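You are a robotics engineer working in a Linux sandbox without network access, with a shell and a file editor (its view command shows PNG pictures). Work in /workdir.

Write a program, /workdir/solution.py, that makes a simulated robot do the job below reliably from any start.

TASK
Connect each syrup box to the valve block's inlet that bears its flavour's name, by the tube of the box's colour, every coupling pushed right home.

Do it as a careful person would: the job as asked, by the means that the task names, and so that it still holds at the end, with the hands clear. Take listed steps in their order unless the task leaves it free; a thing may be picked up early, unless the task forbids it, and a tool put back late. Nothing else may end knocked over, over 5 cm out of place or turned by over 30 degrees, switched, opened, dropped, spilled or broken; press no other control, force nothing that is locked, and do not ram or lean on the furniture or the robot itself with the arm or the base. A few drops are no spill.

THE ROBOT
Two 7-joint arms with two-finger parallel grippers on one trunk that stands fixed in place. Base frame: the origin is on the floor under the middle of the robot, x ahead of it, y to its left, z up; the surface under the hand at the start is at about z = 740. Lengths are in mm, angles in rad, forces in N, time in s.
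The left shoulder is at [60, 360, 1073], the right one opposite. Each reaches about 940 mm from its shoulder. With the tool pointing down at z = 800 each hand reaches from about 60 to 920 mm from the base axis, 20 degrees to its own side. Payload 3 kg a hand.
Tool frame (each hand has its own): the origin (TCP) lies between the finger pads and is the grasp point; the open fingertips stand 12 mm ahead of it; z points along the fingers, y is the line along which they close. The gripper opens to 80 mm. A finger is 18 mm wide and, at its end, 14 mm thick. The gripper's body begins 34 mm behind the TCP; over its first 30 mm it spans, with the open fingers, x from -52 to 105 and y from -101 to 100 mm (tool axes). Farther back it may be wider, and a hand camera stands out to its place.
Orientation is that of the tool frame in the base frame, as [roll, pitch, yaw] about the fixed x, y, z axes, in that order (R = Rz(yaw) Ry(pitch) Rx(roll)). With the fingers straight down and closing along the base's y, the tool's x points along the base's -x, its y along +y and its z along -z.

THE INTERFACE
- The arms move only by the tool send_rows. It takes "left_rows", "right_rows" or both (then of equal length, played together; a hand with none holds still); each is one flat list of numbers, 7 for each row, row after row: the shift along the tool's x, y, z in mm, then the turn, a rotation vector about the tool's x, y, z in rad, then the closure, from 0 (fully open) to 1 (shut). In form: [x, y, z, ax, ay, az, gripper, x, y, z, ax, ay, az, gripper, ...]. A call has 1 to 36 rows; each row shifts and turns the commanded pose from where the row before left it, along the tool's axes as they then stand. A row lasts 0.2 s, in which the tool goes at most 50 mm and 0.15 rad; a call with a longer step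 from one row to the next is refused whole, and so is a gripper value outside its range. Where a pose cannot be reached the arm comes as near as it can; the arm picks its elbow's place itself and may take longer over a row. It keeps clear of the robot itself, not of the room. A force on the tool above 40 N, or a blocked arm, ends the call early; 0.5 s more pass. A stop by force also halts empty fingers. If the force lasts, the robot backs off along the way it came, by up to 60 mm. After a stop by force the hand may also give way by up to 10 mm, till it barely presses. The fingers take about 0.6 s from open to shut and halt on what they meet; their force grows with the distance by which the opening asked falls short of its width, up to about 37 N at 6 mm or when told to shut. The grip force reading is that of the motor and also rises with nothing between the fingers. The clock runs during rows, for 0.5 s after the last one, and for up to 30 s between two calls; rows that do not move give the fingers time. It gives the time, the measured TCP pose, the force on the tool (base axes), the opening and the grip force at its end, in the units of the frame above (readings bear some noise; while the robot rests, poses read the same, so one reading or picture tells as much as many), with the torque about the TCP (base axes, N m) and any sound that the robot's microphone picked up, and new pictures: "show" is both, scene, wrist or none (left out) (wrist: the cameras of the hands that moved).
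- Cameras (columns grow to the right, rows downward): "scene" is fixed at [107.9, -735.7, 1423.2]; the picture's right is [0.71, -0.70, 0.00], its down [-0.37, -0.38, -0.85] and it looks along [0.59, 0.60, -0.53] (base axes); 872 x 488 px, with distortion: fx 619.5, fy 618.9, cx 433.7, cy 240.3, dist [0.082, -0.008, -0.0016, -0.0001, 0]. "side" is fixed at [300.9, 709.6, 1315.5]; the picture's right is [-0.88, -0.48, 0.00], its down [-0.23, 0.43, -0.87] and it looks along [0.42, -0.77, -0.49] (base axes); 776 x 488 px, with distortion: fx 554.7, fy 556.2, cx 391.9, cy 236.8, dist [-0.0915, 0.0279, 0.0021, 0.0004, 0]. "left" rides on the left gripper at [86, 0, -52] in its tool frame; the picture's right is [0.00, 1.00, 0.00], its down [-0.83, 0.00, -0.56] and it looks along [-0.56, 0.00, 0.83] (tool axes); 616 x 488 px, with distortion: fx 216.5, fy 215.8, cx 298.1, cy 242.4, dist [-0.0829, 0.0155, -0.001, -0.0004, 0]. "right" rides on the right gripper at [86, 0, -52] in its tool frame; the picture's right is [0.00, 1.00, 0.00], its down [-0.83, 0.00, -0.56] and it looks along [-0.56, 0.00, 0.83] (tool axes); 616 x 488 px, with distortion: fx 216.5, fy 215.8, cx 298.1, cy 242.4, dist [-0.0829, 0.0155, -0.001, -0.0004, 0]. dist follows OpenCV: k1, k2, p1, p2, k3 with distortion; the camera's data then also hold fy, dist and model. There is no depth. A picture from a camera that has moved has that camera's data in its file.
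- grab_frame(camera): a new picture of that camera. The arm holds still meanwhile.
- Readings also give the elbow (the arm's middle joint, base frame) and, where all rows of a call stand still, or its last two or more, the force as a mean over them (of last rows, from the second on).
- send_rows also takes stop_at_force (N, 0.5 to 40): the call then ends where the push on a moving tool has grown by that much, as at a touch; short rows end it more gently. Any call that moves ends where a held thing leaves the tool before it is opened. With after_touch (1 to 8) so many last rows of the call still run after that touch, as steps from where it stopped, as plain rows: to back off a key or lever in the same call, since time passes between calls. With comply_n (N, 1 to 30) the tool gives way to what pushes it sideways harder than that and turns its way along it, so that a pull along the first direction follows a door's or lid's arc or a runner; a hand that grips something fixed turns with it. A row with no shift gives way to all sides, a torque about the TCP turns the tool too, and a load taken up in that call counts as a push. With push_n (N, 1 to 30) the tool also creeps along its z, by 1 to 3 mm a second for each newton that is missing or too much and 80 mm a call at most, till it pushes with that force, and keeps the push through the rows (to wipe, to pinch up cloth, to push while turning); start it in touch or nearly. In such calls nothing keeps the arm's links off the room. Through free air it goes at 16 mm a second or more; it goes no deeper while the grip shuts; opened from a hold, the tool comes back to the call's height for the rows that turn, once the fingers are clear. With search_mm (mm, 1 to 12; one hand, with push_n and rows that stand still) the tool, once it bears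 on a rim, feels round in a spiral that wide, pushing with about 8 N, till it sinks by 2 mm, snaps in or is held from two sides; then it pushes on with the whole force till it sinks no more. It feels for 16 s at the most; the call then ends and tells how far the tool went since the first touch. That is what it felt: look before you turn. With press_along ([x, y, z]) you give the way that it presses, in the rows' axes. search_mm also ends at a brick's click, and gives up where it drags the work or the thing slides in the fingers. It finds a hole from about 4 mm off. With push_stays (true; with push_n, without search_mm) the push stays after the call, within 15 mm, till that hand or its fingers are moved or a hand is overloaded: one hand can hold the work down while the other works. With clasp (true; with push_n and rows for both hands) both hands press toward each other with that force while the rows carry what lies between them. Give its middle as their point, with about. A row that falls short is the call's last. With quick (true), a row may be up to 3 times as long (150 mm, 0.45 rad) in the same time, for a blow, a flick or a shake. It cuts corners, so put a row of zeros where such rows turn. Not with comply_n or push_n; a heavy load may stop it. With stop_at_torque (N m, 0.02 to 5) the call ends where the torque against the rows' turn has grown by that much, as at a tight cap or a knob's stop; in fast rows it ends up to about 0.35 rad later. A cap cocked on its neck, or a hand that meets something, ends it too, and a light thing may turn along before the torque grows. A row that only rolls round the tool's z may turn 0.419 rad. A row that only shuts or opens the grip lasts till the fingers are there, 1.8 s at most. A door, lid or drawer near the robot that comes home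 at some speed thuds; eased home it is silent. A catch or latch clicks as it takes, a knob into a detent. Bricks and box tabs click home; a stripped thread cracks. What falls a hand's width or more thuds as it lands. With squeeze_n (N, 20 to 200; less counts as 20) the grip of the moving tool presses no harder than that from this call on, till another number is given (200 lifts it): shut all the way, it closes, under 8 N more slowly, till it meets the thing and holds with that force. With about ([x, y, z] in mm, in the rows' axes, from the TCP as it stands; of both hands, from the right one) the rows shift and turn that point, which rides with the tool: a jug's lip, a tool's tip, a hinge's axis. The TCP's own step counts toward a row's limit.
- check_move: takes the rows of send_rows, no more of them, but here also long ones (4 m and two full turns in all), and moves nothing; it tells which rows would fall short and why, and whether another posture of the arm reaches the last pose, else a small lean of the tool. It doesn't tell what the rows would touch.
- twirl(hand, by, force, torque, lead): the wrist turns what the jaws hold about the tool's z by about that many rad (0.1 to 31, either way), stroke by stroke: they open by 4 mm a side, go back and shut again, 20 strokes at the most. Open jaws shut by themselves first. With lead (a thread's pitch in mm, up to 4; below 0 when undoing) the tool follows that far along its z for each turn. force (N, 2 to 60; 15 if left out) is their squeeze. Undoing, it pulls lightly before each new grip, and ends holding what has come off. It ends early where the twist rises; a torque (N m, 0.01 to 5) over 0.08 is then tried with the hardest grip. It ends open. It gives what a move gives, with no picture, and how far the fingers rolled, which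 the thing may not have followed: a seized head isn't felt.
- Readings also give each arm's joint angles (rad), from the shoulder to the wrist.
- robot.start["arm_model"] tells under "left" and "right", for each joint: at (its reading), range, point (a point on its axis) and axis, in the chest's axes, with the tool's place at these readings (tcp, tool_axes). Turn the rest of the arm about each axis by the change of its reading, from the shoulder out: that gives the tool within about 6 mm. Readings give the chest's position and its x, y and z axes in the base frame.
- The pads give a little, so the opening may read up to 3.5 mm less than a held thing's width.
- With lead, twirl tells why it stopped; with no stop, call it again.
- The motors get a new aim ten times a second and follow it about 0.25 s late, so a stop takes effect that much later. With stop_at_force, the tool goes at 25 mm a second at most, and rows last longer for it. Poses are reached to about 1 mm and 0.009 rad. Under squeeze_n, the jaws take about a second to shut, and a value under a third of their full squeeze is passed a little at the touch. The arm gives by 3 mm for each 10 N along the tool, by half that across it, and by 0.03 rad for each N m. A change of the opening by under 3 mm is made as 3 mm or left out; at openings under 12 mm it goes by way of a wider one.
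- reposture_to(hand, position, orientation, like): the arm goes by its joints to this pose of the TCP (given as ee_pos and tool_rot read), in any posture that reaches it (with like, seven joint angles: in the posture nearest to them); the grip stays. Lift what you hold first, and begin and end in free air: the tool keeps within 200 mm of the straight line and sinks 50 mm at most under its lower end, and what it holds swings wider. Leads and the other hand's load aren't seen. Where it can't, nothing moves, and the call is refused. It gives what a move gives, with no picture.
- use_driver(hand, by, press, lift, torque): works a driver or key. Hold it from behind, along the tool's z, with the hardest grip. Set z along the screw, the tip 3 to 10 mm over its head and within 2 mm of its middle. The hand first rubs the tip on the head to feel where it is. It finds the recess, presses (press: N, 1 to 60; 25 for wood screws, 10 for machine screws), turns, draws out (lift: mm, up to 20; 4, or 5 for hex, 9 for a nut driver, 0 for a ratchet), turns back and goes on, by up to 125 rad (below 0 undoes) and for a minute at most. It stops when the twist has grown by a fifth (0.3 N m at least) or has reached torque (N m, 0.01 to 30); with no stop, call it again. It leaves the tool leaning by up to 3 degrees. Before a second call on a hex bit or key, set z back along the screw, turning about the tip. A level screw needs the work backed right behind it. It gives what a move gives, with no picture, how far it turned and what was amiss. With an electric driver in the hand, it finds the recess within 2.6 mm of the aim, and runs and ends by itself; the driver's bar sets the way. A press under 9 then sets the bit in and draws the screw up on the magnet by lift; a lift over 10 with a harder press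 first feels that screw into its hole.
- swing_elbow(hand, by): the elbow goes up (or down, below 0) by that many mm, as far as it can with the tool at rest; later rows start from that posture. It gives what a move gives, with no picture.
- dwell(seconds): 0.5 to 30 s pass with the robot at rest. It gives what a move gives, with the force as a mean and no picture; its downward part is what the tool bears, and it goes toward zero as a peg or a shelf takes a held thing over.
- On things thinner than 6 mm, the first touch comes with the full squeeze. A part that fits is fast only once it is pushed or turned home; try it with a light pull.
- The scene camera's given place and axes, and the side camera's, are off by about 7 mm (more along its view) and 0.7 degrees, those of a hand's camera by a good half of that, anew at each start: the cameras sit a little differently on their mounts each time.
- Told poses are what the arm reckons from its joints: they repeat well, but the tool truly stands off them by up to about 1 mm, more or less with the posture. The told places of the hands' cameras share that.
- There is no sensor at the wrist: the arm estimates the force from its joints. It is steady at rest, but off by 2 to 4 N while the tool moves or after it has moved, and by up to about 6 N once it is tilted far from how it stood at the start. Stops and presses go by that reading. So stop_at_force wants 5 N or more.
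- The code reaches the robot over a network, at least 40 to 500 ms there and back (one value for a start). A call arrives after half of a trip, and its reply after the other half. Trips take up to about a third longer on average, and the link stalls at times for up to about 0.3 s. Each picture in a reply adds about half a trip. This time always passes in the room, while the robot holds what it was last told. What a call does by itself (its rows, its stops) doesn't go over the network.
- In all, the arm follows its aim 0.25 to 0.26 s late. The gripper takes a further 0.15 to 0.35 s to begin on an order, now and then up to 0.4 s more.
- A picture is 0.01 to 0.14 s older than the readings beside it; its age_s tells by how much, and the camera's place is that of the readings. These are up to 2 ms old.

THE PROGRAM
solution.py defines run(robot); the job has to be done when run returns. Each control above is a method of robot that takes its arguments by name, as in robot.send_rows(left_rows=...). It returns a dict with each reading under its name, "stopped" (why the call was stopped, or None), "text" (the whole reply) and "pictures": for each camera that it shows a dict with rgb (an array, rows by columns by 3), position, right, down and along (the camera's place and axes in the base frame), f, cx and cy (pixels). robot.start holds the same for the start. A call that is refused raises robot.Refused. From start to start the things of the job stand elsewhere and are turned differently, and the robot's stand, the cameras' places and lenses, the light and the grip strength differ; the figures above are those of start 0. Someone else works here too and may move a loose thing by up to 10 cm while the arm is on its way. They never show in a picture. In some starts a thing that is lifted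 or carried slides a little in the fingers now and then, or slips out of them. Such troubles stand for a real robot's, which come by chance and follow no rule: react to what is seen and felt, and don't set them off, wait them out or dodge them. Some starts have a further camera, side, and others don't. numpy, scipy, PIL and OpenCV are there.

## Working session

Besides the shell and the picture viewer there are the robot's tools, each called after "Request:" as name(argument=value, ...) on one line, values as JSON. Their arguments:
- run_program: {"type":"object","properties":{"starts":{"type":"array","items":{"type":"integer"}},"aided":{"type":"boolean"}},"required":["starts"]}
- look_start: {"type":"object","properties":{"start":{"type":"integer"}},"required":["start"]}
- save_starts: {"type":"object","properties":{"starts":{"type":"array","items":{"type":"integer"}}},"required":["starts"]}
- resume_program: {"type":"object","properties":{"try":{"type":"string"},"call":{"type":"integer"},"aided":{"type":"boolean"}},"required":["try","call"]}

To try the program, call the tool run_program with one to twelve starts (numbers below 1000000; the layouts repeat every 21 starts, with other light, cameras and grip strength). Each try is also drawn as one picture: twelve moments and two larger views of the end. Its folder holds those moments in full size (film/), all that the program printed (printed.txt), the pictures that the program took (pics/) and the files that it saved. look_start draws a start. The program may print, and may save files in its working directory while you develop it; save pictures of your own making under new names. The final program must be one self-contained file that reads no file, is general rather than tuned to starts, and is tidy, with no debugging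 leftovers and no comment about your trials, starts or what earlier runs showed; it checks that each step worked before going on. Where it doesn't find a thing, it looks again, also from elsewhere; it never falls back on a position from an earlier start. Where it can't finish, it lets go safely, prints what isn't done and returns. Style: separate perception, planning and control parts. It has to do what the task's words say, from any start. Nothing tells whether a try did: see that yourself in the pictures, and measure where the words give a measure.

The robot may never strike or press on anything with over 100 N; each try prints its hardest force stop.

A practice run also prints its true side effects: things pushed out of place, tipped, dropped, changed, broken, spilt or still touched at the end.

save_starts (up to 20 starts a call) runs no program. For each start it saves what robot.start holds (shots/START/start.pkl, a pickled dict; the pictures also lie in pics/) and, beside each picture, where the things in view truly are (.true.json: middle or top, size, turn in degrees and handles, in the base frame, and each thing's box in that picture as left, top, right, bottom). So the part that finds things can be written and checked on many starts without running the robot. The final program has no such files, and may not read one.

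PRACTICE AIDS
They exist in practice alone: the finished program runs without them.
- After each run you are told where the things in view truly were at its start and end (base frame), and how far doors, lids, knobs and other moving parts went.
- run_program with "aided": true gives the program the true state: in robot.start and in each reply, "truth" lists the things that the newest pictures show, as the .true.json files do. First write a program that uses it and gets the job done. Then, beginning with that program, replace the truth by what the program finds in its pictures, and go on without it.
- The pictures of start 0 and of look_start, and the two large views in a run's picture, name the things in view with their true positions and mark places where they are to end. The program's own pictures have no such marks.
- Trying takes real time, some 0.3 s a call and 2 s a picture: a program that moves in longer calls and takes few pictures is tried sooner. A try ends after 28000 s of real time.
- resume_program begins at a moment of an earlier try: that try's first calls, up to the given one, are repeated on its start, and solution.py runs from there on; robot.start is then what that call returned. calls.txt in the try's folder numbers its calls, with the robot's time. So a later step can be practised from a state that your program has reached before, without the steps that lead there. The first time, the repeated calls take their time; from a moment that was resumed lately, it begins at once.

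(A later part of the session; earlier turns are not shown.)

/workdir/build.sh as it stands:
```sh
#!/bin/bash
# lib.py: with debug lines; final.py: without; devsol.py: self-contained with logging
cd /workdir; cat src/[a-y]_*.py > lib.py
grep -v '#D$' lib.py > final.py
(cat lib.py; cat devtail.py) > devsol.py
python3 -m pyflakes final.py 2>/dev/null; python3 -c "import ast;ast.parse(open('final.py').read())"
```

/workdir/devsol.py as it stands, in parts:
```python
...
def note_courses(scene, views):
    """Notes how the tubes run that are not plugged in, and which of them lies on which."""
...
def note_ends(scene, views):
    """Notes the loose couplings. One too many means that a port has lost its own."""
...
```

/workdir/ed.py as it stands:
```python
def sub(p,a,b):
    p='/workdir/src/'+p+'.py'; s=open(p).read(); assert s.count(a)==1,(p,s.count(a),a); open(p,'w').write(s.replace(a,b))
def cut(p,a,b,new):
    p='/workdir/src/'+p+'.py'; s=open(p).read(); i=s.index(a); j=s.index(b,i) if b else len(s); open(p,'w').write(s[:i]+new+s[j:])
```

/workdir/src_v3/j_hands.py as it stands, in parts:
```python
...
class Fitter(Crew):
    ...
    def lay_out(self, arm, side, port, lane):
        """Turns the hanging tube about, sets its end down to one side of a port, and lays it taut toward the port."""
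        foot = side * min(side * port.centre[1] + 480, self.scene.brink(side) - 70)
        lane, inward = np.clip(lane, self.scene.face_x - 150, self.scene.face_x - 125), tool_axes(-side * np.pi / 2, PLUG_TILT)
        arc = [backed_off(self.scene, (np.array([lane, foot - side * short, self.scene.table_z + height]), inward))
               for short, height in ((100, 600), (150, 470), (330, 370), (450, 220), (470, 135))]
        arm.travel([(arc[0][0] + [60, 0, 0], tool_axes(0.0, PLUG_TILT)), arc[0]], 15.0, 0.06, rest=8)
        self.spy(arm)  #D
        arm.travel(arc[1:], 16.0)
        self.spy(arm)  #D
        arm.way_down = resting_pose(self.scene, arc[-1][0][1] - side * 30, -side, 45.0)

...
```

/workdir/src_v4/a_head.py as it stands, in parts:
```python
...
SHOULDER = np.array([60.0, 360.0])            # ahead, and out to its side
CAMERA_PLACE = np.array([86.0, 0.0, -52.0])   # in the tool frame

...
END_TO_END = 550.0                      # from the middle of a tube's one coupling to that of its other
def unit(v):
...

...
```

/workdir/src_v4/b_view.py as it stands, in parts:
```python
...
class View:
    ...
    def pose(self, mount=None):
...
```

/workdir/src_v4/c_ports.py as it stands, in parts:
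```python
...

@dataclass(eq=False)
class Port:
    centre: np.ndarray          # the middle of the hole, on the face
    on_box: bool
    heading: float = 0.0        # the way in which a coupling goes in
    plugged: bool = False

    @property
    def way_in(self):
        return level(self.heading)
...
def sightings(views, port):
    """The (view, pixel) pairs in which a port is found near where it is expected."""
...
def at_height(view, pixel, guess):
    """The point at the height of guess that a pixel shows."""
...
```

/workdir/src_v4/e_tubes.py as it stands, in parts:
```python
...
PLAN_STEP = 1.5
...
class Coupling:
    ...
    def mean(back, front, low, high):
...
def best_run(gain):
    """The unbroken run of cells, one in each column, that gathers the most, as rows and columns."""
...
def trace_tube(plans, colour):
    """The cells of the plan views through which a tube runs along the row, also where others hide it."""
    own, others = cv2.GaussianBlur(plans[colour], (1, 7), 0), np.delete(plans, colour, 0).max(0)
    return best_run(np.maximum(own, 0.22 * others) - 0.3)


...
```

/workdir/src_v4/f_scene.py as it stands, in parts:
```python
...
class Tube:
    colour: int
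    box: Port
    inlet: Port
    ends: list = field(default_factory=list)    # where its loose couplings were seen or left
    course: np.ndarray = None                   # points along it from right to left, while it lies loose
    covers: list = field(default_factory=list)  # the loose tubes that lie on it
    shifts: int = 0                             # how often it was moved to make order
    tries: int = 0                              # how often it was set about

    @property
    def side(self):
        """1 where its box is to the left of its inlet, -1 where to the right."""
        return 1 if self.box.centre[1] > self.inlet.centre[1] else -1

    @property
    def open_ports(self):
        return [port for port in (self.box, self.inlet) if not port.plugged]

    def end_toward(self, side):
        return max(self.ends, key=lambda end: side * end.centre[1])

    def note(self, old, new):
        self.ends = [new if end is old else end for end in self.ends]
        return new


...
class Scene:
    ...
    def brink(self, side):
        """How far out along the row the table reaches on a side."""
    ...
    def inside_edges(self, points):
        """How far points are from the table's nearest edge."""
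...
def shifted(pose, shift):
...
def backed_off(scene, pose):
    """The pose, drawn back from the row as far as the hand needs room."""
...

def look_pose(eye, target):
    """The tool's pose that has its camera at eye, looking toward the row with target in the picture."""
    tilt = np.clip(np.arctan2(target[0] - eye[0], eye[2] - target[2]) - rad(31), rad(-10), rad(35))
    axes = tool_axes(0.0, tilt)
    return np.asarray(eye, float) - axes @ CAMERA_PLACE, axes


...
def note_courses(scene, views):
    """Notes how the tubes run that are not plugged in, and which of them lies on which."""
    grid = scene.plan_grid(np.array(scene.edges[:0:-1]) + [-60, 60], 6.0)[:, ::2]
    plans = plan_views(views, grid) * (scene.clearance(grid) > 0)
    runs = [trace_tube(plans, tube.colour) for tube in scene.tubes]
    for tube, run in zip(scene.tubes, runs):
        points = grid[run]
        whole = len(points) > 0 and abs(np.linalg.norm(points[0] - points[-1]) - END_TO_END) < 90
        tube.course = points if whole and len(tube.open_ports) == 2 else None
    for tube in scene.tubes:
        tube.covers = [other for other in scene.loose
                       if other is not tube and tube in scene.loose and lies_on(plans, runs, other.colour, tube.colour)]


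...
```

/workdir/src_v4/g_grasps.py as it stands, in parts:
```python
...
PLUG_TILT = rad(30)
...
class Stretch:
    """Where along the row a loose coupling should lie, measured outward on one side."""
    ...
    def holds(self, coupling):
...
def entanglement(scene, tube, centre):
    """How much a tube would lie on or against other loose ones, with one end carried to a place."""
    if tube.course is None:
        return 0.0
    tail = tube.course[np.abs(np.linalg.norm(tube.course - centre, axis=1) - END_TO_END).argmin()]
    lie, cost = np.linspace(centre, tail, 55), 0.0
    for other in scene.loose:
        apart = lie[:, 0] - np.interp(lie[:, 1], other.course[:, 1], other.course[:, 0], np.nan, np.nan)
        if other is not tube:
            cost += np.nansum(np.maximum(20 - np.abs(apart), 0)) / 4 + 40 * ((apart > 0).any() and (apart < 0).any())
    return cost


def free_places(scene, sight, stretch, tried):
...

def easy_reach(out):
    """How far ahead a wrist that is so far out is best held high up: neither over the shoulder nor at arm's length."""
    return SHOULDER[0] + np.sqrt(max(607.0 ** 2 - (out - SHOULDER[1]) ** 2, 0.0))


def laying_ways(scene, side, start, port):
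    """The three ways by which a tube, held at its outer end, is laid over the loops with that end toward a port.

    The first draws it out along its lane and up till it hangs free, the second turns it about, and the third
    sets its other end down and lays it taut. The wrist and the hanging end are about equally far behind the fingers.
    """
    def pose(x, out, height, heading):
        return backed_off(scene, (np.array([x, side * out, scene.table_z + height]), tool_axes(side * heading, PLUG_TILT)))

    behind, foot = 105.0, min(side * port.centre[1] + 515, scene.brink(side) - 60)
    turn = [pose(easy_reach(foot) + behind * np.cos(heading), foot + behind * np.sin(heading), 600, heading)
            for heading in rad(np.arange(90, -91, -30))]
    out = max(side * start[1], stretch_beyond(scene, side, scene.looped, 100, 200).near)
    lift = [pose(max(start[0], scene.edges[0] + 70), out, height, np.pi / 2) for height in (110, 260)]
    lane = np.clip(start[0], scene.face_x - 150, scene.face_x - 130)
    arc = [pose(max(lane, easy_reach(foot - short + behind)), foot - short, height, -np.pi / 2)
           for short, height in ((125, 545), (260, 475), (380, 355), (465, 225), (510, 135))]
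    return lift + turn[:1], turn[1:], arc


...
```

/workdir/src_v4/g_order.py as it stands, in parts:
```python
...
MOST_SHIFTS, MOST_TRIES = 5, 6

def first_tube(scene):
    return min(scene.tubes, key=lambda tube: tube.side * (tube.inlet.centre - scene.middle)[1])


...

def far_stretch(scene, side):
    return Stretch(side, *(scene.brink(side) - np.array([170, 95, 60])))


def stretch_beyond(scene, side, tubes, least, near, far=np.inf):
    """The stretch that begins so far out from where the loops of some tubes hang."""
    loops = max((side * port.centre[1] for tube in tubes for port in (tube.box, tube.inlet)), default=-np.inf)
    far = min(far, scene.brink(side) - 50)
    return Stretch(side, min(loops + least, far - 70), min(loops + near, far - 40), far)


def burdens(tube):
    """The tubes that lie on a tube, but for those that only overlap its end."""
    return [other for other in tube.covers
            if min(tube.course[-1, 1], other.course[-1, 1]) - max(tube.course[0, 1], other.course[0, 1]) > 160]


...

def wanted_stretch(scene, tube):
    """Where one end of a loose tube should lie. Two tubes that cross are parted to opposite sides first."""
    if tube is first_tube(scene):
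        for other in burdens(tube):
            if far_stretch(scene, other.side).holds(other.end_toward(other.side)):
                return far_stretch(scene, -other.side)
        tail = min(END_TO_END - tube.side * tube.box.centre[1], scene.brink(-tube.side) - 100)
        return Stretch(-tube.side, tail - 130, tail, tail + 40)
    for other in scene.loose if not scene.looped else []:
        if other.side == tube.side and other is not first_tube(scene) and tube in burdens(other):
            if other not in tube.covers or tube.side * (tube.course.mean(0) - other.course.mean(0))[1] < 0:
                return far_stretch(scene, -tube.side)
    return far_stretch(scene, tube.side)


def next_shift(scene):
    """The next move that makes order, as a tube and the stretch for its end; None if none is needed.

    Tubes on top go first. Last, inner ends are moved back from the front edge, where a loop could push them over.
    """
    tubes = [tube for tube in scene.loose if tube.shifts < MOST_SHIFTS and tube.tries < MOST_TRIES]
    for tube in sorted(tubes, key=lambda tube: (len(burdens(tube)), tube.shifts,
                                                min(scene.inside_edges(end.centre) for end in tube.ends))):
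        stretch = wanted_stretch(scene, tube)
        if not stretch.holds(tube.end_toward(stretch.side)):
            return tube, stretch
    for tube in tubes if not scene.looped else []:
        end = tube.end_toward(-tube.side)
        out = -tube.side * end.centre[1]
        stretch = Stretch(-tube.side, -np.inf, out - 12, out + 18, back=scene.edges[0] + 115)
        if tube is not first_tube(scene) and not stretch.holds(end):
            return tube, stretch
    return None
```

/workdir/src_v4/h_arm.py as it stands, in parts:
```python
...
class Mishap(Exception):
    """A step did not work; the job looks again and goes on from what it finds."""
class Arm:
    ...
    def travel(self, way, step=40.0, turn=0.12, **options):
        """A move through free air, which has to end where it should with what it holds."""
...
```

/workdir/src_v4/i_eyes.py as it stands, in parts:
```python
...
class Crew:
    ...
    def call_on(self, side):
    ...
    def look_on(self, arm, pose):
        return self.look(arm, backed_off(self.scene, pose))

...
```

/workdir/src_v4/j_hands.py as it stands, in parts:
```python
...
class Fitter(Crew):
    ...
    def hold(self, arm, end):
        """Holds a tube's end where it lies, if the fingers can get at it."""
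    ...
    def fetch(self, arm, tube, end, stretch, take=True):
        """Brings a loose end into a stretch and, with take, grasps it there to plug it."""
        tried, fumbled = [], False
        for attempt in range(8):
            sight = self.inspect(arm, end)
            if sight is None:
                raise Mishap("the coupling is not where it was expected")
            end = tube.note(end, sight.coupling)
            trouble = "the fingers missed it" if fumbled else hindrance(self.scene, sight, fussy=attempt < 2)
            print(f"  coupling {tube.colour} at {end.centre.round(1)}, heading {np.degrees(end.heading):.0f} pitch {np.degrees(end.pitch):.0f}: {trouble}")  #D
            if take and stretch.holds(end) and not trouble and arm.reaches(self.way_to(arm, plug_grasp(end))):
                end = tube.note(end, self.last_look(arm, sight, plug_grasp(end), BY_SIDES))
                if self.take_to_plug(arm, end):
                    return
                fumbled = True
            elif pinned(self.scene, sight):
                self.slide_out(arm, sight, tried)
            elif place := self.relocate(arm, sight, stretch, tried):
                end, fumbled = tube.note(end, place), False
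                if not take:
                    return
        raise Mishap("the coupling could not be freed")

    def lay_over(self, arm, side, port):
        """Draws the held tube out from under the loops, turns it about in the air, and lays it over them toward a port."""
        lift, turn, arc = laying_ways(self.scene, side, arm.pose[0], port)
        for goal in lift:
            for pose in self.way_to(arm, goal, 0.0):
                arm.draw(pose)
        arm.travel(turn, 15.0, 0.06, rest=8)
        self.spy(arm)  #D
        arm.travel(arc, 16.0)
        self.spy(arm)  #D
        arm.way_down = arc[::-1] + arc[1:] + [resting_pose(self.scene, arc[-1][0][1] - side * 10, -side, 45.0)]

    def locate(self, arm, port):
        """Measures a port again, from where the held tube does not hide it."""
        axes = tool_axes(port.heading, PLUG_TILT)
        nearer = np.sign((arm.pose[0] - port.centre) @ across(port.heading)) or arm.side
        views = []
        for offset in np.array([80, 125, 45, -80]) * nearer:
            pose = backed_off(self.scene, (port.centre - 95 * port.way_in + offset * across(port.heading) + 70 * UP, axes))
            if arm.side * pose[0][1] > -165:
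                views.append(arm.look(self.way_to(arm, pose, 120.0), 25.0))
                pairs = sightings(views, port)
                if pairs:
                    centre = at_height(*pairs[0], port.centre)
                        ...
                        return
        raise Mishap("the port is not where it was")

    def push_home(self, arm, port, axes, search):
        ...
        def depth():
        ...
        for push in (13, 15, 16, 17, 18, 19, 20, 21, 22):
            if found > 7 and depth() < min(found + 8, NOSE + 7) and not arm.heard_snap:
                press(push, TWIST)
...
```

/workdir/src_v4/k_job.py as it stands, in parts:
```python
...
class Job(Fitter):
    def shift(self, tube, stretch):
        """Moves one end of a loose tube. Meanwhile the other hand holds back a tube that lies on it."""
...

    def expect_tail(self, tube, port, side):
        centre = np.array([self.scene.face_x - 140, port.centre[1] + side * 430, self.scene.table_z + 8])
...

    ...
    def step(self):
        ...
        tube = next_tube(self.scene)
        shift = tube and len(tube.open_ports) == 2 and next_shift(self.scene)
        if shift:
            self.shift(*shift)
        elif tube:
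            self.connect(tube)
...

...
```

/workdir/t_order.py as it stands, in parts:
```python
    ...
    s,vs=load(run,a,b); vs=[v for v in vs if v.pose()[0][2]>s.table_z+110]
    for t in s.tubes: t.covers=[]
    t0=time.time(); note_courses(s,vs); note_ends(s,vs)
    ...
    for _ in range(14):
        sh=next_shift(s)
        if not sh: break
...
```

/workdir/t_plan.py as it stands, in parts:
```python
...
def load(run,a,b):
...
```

```bash
cd /workdir; grep -n "def sightings" -A22 src/c_ports.py; cat > /tmp/e3.py <<'EOF'
import sys; sys.path.insert(0,'/workdir')
from ed import *
sub('a_head','CAMERA_PLACE =','WRIST_BACK = 205.0                            # from the TCP, along the fingers\nCAMERA_PLACE =')
# tracing
sub('e_tubes','''    return best_run(np.maximum(own, 0.22 * others) - 0.3)
''','''    gain = np.maximum(own, 0.22 * others) - 0.3
    rows, columns = best_run(gain)
    most = int((END_TO_END + 40) / (2 * PLAN_STEP))
    first = np.convolve(gain[rows, columns], np.ones(most), "valid").argmax() if len(rows) > most else 0
    return rows[first:first + most], columns[first:first + most]
''')
sub('f_scene','np.array(scene.edges[:0:-1]) + [-60, 60], 6.0)[:, ::2]','np.array(scene.edges[:0:-1]) + [-15, 15], 6.0)[:, ::2]')
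sub('f_scene','''    shifts: int = 0 ''','''    stuck: np.ndarray = None                    # where a coupling lay that could not be got at
    shifts: int = 0 ''')
sub('f_scene','def look_pose(eye','''def within_reach(side, pose):
    """The pose, drawn toward an arm's shoulder as far as its wrist needs."""
    span = np.append((pose[0] - WRIST_BACK * pose[1][:, 2])[:2] - SHOULDER * [1, side], 0.0)
    return shifted(pose, -max(np.linalg.norm(span) - 770, 0) * unit(span))


def look_pose(eye''')
sub('i_eyes','backed_off(self.scene, pose))','backed_off(self.scene, within_reach(arm.side, pose)))')
sub('g_grasps','''            cost += np.nansum(np.maximum(20 - np.abs(apart), 0)) / 4 + 40 * ((apart > 0).any() and (apart < 0).any())
''','''            cost += np.nansum(np.maximum(20 - np.abs(apart), 0)) / 4 + 40 * ((apart > 0).any() and (apart < 0).any())
            cost += sum(20 + 130 * (other.stuck is not None) for end in other.ends
                        if np.linalg.norm(lie - end.centre, axis=1).min() < 24)
''')
# laying
cut('g_grasps','    behind, foot = 105.0','    turn = [pose','''    behind, foot = WRIST_BACK * np.sin(PLUG_TILT), min(side * port.centre[1] + 555, scene.brink(side) - 35)
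''')
cut('g_grasps','    lane = np.clip(start[0], scene.face_x - 150','    return lift','''    arc = [(max(foot - short, side * port.centre[1] - 15), height) for short, height in TAUT_ARC]
    arc = [pose(max(scene.face_x - 145, easy_reach(out + behind)), out, height, -np.pi / 2) for out, height in arc]
''')
sub('g_grasps','''def easy_reach(out):''','''# How far from where it hung a tube's held end has to be at each height, so that the other end is dragged, never pushed.
TAUT_ARC = (115, 555), (175, 530), (270, 498), (332, 468), (388, 428), (440, 378), (494, 308), (540, 228), (570, 135)


def easy_reach(out):''')
sub('j_hands','''        arm.travel(turn, 15.0, 0.06, rest=8)
''','''        arm.travel(turn + arc[:1], 15.0, 0.06, rest=8)
''')
sub('j_hands','arm.travel(arc, 16.0)','arm.travel(arc[1:], 16.0)')
# ports
cut('j_hands','                pairs = sightings(views, port)','        raise Mishap("the port is not where','''                places = [at_height(*pair, port.centre) for pair in sightings(views, port)]
                print(f"  port off by {[(place - port.centre).round(1) for place in places]}")  #D
                if places and np.linalg.norm(np.mean(places, axis=0) - port.centre) < 3.5:
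                    return
                if len(places) > 1:
                    port.centre = np.mean(places, axis=0)
                    return
''')
sub('j_hands','if found > 7 and depth()','if push < 12 + found and depth()')
# order
cut('g_order','def far_stretch','def stretch_beyond','''def far_stretch(scene, side):
    return Stretch(side, *(scene.brink(side) - np.array([170, 95, 60])))


def middle_stretch(side):
    """Where an end comes within reach of the arm on a side, and the other arm can still lay it."""
    return Stretch(side, -30.0, 15.0, 60.0)


def abreast(end, side, back):
    """The stretch for moving an end across the table only."""
    return Stretch(side, -np.inf, side * end.centre[1] - 12, side * end.centre[1] + 18, back)


''')
cut('g_order','def burdens','def wanted_stretch','''def overlap(tube, other):
    return min(tube.course[-1, 1], other.course[-1, 1]) - max(tube.course[0, 1], other.course[0, 1])


def burdens(tube):
    """The tubes that lie on a tube, the heaviest first, but for those that only overlap its end."""
    return sorted((other for other in tube.covers if overlap(tube, other) > 160), key=lambda other: -overlap(tube, other))


def planned_shift(tube, stretch):
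    """The shift of a tube's end to a stretch or, from too far for the arm on that side, to the middle first."""
    side, end = stretch.side, tube.end_toward(stretch.side)
    if stretch.back:
        return Shift(tube, stretch, 1 if end.centre[1] > 0 else -1)
    if not middle_stretch(side).holds(end):
        return Shift(tube, middle_stretch(side), -side)
    ends = [other.end_toward(-side) for other in burdens(tube)]
    return Shift(tube, stretch, side, next((held for held in ends if side * held.centre[1] < 30
                                            and side * (end.centre - held.centre)[1] > 330), None))


''')
sub('g_order','''def first_tube(scene):''','''@dataclass
class Shift:
    tube: Tube
    stretch: Stretch        # where its end on that side is to go
    side: int               # the arm that takes it there
    held: Coupling = None   # the end of a tube that lies on it, which the other arm holds back meanwhile


def first_tube(scene):''')
sub('g_order','''        tail = min(END_TO_END - tube.side''','''        if not middle_stretch(tube.side).holds(tube.end_toward(tube.side)):
            return middle_stretch(tube.side)
        tail = min(END_TO_END - 20 - tube.side''')
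sub('g_order','Stretch(-tube.side, tail - 130, tail, tail + 40)','Stretch(-tube.side, tail - 110, tail, tail + 40)')
cut('g_order','def next_shift',None,'''def shifts_wanted(scene):
    """The moves that would make order, the most pressing first.

    A tube that lies across a coupling which could not be got at goes first, then those on top. Last, inner
    ends are moved back from the front edge, where a loop could push them over.
    """
    tubes = [tube for tube in scene.loose if tube.shifts < MOST_SHIFTS and tube.tries < MOST_TRIES]
    for tube, other in product(tubes, scene.tubes):
        if other is not tube and other.stuck is not None and np.linalg.norm(tube.course - other.stuck, axis=1).min() < 25:
            side = min((1, -1), key=lambda side: np.linalg.norm(tube.end_toward(side).centre - other.stuck))
            yield planned_shift(tube, abreast(tube.end_toward(side), side, scene.edges[0] + 60))
    for tube in sorted(tubes, key=lambda tube: (len(burdens(tube)), tube.shifts,
                                                min(scene.inside_edges(end.centre) for end in tube.ends))):
        stretch = wanted_stretch(scene, tube)
        if not stretch.holds(tube.end_toward(stretch.side)):
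            yield planned_shift(tube, stretch)
    for tube in tubes if not scene.looped else []:
        stretch = abreast(tube.end_toward(-tube.side), -tube.side, scene.edges[0] + 115)
        if tube is not first_tube(scene) and not stretch.holds(tube.end_toward(-tube.side)):
            yield planned_shift(tube, stretch)
''')
cut('k_job','    def shift(self','    def expect_tail','''    def shift(self, plan):
        print("== shift", plan.tube.colour, plan.stretch.side, round(plan.stretch.near), plan.stretch.back, plan.side)  #D
        plan.tube.shifts += 1
        if plan.held:
            self.hold(self.call_on(-plan.side), plan.held)
        if not self.arms[-plan.side].grip:
            self.call_on(plan.side)
        self.fetch(self.arms[plan.side], plan.tube, plan.tube.end_toward(plan.stretch.side), plan.stretch, take=False)

''')
sub('k_job','''and next_shift(self.scene)
        if shift:
            self.shift(*shift)
''','''and next(shifts_wanted(self.scene), None)
        if shift:
            self.shift(shift)
''')
sub('j_hands','''            if sight is None:
                raise Mishap("the coupling is not where it was expected")
''','''            if sight is None:
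                break
''')
sub('j_hands','''        raise Mishap("the coupling could not be freed")''','''        tube.stuck = end.centre
        raise Mishap("the coupling could not be freed" if sight else "the coupling was not seen where it was expected")''')
sub('j_hands','''        tried, fumbled = [], False
        for attempt''','''        tried, fumbled, tube.stuck = [], False, None
        for attempt''')
EOF
python3 /tmp/e3.py; ./build.sh; python3 t_turn4.py; cat src/g_order.py
```

```text
101:def sightings(views, port):
102-    """The (view, pixel) pairs in which a port is found near where it is expected."""
103-    pairs = []
104-    for view in views:
105-        if unit(port.centre - view.pose()[0]) @ port.way_in > 0.45 and view.distance(port.centre) < 400:
106-            found = fit_disc(view, port.centre, port.heading, port.on_box)
107-            if found is not None:
108-                pairs.append((view, found[0]))
109-    return pairs
110-
111-
112-def settle_ports(views, ports):
113-    """The ports that three views or more show, each of them once, from left to right."""
114-    kept = []
115-    for port in ports:
116-        if port.on_box and len(sightings(views, port)) < 4:
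117-            port.heading = max(BOX_TURNS, key=lambda heading: len(sightings(views, Port(port.centre, True, heading))))
118-    for count, port in sorted(((len(sightings(views, port)), port) for port in ports), key=lambda pair: -pair[0]):
119-        if count > 2 and all(np.linalg.norm(port.centre - other.centre) > 30 for other in kept):
120-            kept.append(port)
121-    return sorted(kept, key=lambda port: -port.centre[1])
122-
123-
-100 0 [[0.15, 0.39, 1.06, 0.21, 0.8, 0.18], [0.14, 0.04, 1.07, 0.14, 0.8, 0.16]]
-100 1 [[0.15, 0.29, 1.08, 0.19, 0.8, 0.17], [0.14, 0.04, 1.09, 0.18, 0.8, 0.16]]
-100 3 [[0.15, 0.56, 0.99, 0.26, 0.8, 0.19], [0.14, 0.28, 1.01, 0.05, 0.8, 0.18]]
-100 4 [[0.15, 0.64, 0.99, 0.29, 0.72, 0.2], [0.14, 0.28, 1.0, 0.03, 0.72, 0.19]]
-50 0 [[0.15, 0.53, 1.03, 0.23, 0.8, 0.18], [0.14, 0.09, 1.04, 0.11, 0.8, 0.17]]
-50 1 [[0.15, 0.39, 1.05, 0.21, 0.8, 0.17], [0.14, 0.09, 1.07, 0.17, 0.8, 0.16]]
-50 3 [[0.15, 0.48, 1.02, 0.23, 0.8, 0.18], [0.14, 0.18, 1.04, 0.12, 0.8, 0.17]]
-50 4 [[0.15, 0.6, 1.02, 0.27, 0.8, 0.19], [0.14, 0.18, 1.03, 0.04, 0.8, 0.18]]
0 0 [[0.15, 0.59, 1.0, 0.26, 0.82, 0.19], [0.14, 0.18, 1.02, 0.04, 0.82, 0.18]]
0 1 [[0.15, 0.47, 1.03, 0.23, 0.82, 0.18], [0.14, 0.18, 1.04, 0.12, 0.82, 0.17]]
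0 3 [[0.15, 0.4, 1.05, 0.21, 0.82, 0.17], [0.14, 0.09, 1.07, 0.18, 0.82, 0.16]]
0 4 [[0.15, 0.48, 1.05, 0.24, 0.82, 0.18], [0.14, 0.09, 1.06, 0.11, 0.82, 0.17]]
50 0 [[0.16, 0.64, 0.96, 0.28, 0.74, 0.2], [0.14, 0.18, 0.98, 0.01, 0.74, 0.19]]
50 1 [[0.15, 0.54, 1.0, 0.26, 0.86, 0.19], [0.14, 0.18, 1.02, 0.08, 0.86, 0.17]]
50 3 [[0.15, 0.32, 1.08, 0.18, 0.86, 0.17], [0.14, 0.04, 1.09, 0.14, 0.86, 0.16]]
50 4 [[0.15, 0.33, 1.07, 0.21, 0.86, 0.18], [0.14, 0.04, 1.09, 0.1, 0.86, 0.17]]

# ---------------------------------------------------------------------------------------------
# Planning: what to do next
#
# The loops of connected tubes fill the middle of the table. So the tubes that wait are first
# drawn apart, each with one end far out on its box's side, from where it can be pulled from
# under the loops. The tube whose inlet is farthest from its box's side goes first, as it lies.
# ---------------------------------------------------------------------------------------------

MOST_SHIFTS, MOST_TRIES = 5, 6


@dataclass
class Shift:
    tube: Tube
    stretch: Stretch        # where its end on that side is to go
    side: int               # the arm that takes it there
    held: Coupling = None   # the end of a tube that lies on it, which the other arm holds back meanwhile


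def first_tube(scene):
    return min(scene.tubes, key=lambda tube: tube.side * (tube.inlet.centre - scene.middle)[1])


def next_tube(scene):
    """The tube to connect now: one that is half done, else one that is on top and toward the front."""
    waiting = [tube for tube in scene.tubes if tube.open_ports and tube.tries < MOST_TRIES]

    def rank(tube):
        in_the_way = any(other.side == tube.side and tube.side * (tube.box.centre - other.inlet.centre)[1] > 365
                         for other in waiting)
        lane = tube.course[:, 0].mean() if tube.course is not None else np.inf
        return len(tube.open_ports), not tube.ends, tube is not first_tube(scene), in_the_way, bool(tube.covers), lane

    return min(waiting, key=rank, default=None)


def far_stretch(scene, side):
    return Stretch(side, *(scene.brink(side) - np.array([170, 95, 60])))


def middle_stretch(side):
    """Where an end comes within reach of the arm on a side, and the other arm can still lay it."""
    return Stretch(side, -30.0, 15.0, 60.0)


def abreast(end, side, back):
    """The stretch for moving an end across the table only."""
    return Stretch(side, -np.inf, side * end.centre[1] - 12, side * end.centre[1] + 18, back)


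def stretch_beyond(scene, side, tubes, least, near, far=np.inf):
    """The stretch that begins so far out from where the loops of some tubes hang."""
    loops = max((side * port.centre[1] for tube in tubes for port in (tube.box, tube.inlet)), default=-np.inf)
    far = min(far, scene.brink(side) - 50)
    return Stretch(side, min(loops + least, far - 70), min(loops + near, far - 40), far)


def overlap(tube, other):
    return min(tube.course[-1, 1], other.course[-1, 1]) - max(tube.course[0, 1], other.course[0, 1])


def burdens(tube):
    """The tubes that lie on a tube, the heaviest first, but for those that only overlap its end."""
    return sorted((other for other in tube.covers if overlap(tube, other) > 160), key=lambda other: -overlap(tube, other))


def planned_shift(tube, stretch):
    """The shift of a tube's end to a stretch or, from too far for the arm on that side, to the middle first."""
    side, end = stretch.side, tube.end_toward(stretch.side)
    if stretch.back:
        return Shift(tube, stretch, 1 if end.centre[1] > 0 else -1)
    if not middle_stretch(side).holds(end):
        return Shift(tube, middle_stretch(side), -side)
    ends = [other.end_toward(-side) for other in burdens(tube)]
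    return Shift(tube, stretch, side, next((held for held in ends if side * held.centre[1] < 30
                                            and side * (end.centre - held.centre)[1] > 330), None))


def wanted_stretch(scene, tube):
    """Where one end of a loose tube should lie. Two tubes that cross are parted to opposite sides first."""
    if tube is first_tube(scene):
        for other in burdens(tube):
            if far_stretch(scene, other.side).holds(other.end_toward(other.side)):
                return far_stretch(scene, -other.side)
        if not middle_stretch(tube.side).holds(tube.end_toward(tube.side)):
            return middle_stretch(tube.side)
        tail = min(END_TO_END - 20 - tube.side * tube.box.centre[1], scene.brink(-tube.side) - 100)
        return Stretch(-tube.side, tail - 110, tail, tail + 40)
    for other in scene.loose if not scene.looped else []:
        if other.side == tube.side and other is not first_tube(scene) and tube in burdens(other):
            if other not in tube.covers or tube.side * (tube.course.mean(0) - other.course.mean(0))[1] < 0:
                return far_stretch(scene, -tube.side)
    return far_stretch(scene, tube.side)


def shifts_wanted(scene):
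    """The moves that would make order, the most pressing first.

    A tube that lies across a coupling which could not be got at goes first, then those on top. Last, inner
    ends are moved back from the front edge, where a loop could push them over.
    """
    tubes = [tube for tube in scene.loose if tube.shifts < MOST_SHIFTS and tube.tries < MOST_TRIES]
    for tube, other in product(tubes, scene.tubes):
        if other is not tube and other.stuck is not None and np.linalg.norm(tube.course - other.stuck, axis=1).min() < 25:
            side = min((1, -1), key=lambda side: np.linalg.norm(tube.end_toward(side).centre - other.stuck))
            yield planned_shift(tube, abreast(tube.end_toward(side), side, scene.edges[0] + 60))
    for tube in sorted(tubes, key=lambda tube: (len(burdens(tube)), tube.shifts,
                                                min(scene.inside_edges(end.centre) for end in tube.ends))):
        stretch = wanted_stretch(scene, tube)
        if not stretch.holds(tube.end_toward(stretch.side)):
            yield planned_shift(tube, stretch)
    for tube in tubes if not scene.looped else []:
        stretch = abreast(tube.end_toward(-tube.side), -tube.side, scene.edges[0] + 115)
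        if tube is not first_tube(scene) and not stretch.holds(tube.end_toward(-tube.side)):
            yield planned_shift(tube, stretch)
```

```bash
cd /workdir; cat > /tmp/e4.py <<'EOF'
import sys; sys.path.insert(0,'/workdir')
from ed import *
sub('g_order','MOST_SHIFTS, MOST_TRIES = 5, 6','MOST_SHIFTS, MOST_TRIES = 7, 6')
sub('g_order','axis=1).min() < 25:','axis=1).min() < 20:')
sub('k_job','''plan.stretch, take=False)
''','''plan.stretch, take=False)
        for tube in self.scene.tubes:
            tube.stuck = None
''')
EOF
python3 /tmp/e4.py; ./build.sh
sed -i 's/sh=next_shift(s)/sh=next(shifts_wanted(s),None)/; s/t,st=sh; t.shifts+=1; end=t.end_toward(st.side); held=.*/t,st,held=sh.tube,sh.stretch,sh.held; t.shifts+=1; end=t.end_toward(st.side)/; s/for t in s.tubes: t.covers=\[\]$/for t in s.tubes: t.covers=[]/' t_order.py; python3 t_order.py 12 18 20 5 6
cat > /tmp/t2.py <<'EOF'
import sys; sys.path.insert(0,'/workdir')
from t_plan import *
s,vs=load('033_start17',88,100)
for t in s.tubes: t.covers=[]
note_courses(s,vs); note_ends(s,vs); print([(t.course is not None,[e.centre.round() for e in t.ends]) for t in s.tubes]); print(next(shifts_wanted(s)).held)
EOF
python3 /tmp/t2.py; cp devsol.py solution.py
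```

```text
12 r~p:-177/359 y~p:-366/173 g~rb:-372/170 b~rg:-276/263 p~:-255/287 | p>-524 y<502Hp r<502Hp b>-524Hg g<502Hb g>-408 y>t-31 | next g 1.6
18 r~:-341/198 y~:-506/42 g~r:-503/42 b~:-437/108 p~:-434/123 | p>-625 y<401 b>-625 r<401 g>-625Hr g<25 p<t-88 | next g 1.4
20 r~:-275/270 y~:-383/165 g~:-518/27 b~:-392/150 p~:-464/78 | y<401 p>-622 r<401 b>-622 y>t-132 | next g 1.5
5 r~:-247/292 y~p:-364/181 g~:-340/202 b~:-334/205 p~rb:-127/391 | b<504 r<504 y<504 p>-522Hb b>-522 y>t-30 | next g 1.6
6 r~:-130/412 y~p:-217/307 g~:-250/292 b~:-337/205 p~:-115/409 | p>-474 b>-474 r<553 y<553Hp y>t20 p<t63 | next g 1.2
[(True, [array([ 733., -225.,  747.]), array([742., 318., 747.])]), (True, [array([624., -81., 747.]), array([637., 462., 747.])]), (True, [array([ 745., -420.,  747.]), array([765., 129., 747.])]), (True, [array([ 667., -360.,  747.]), array([688., 183., 747.])]), (True, [array([691., -81., 747.]), array([684., 477., 747.])])]
None
```

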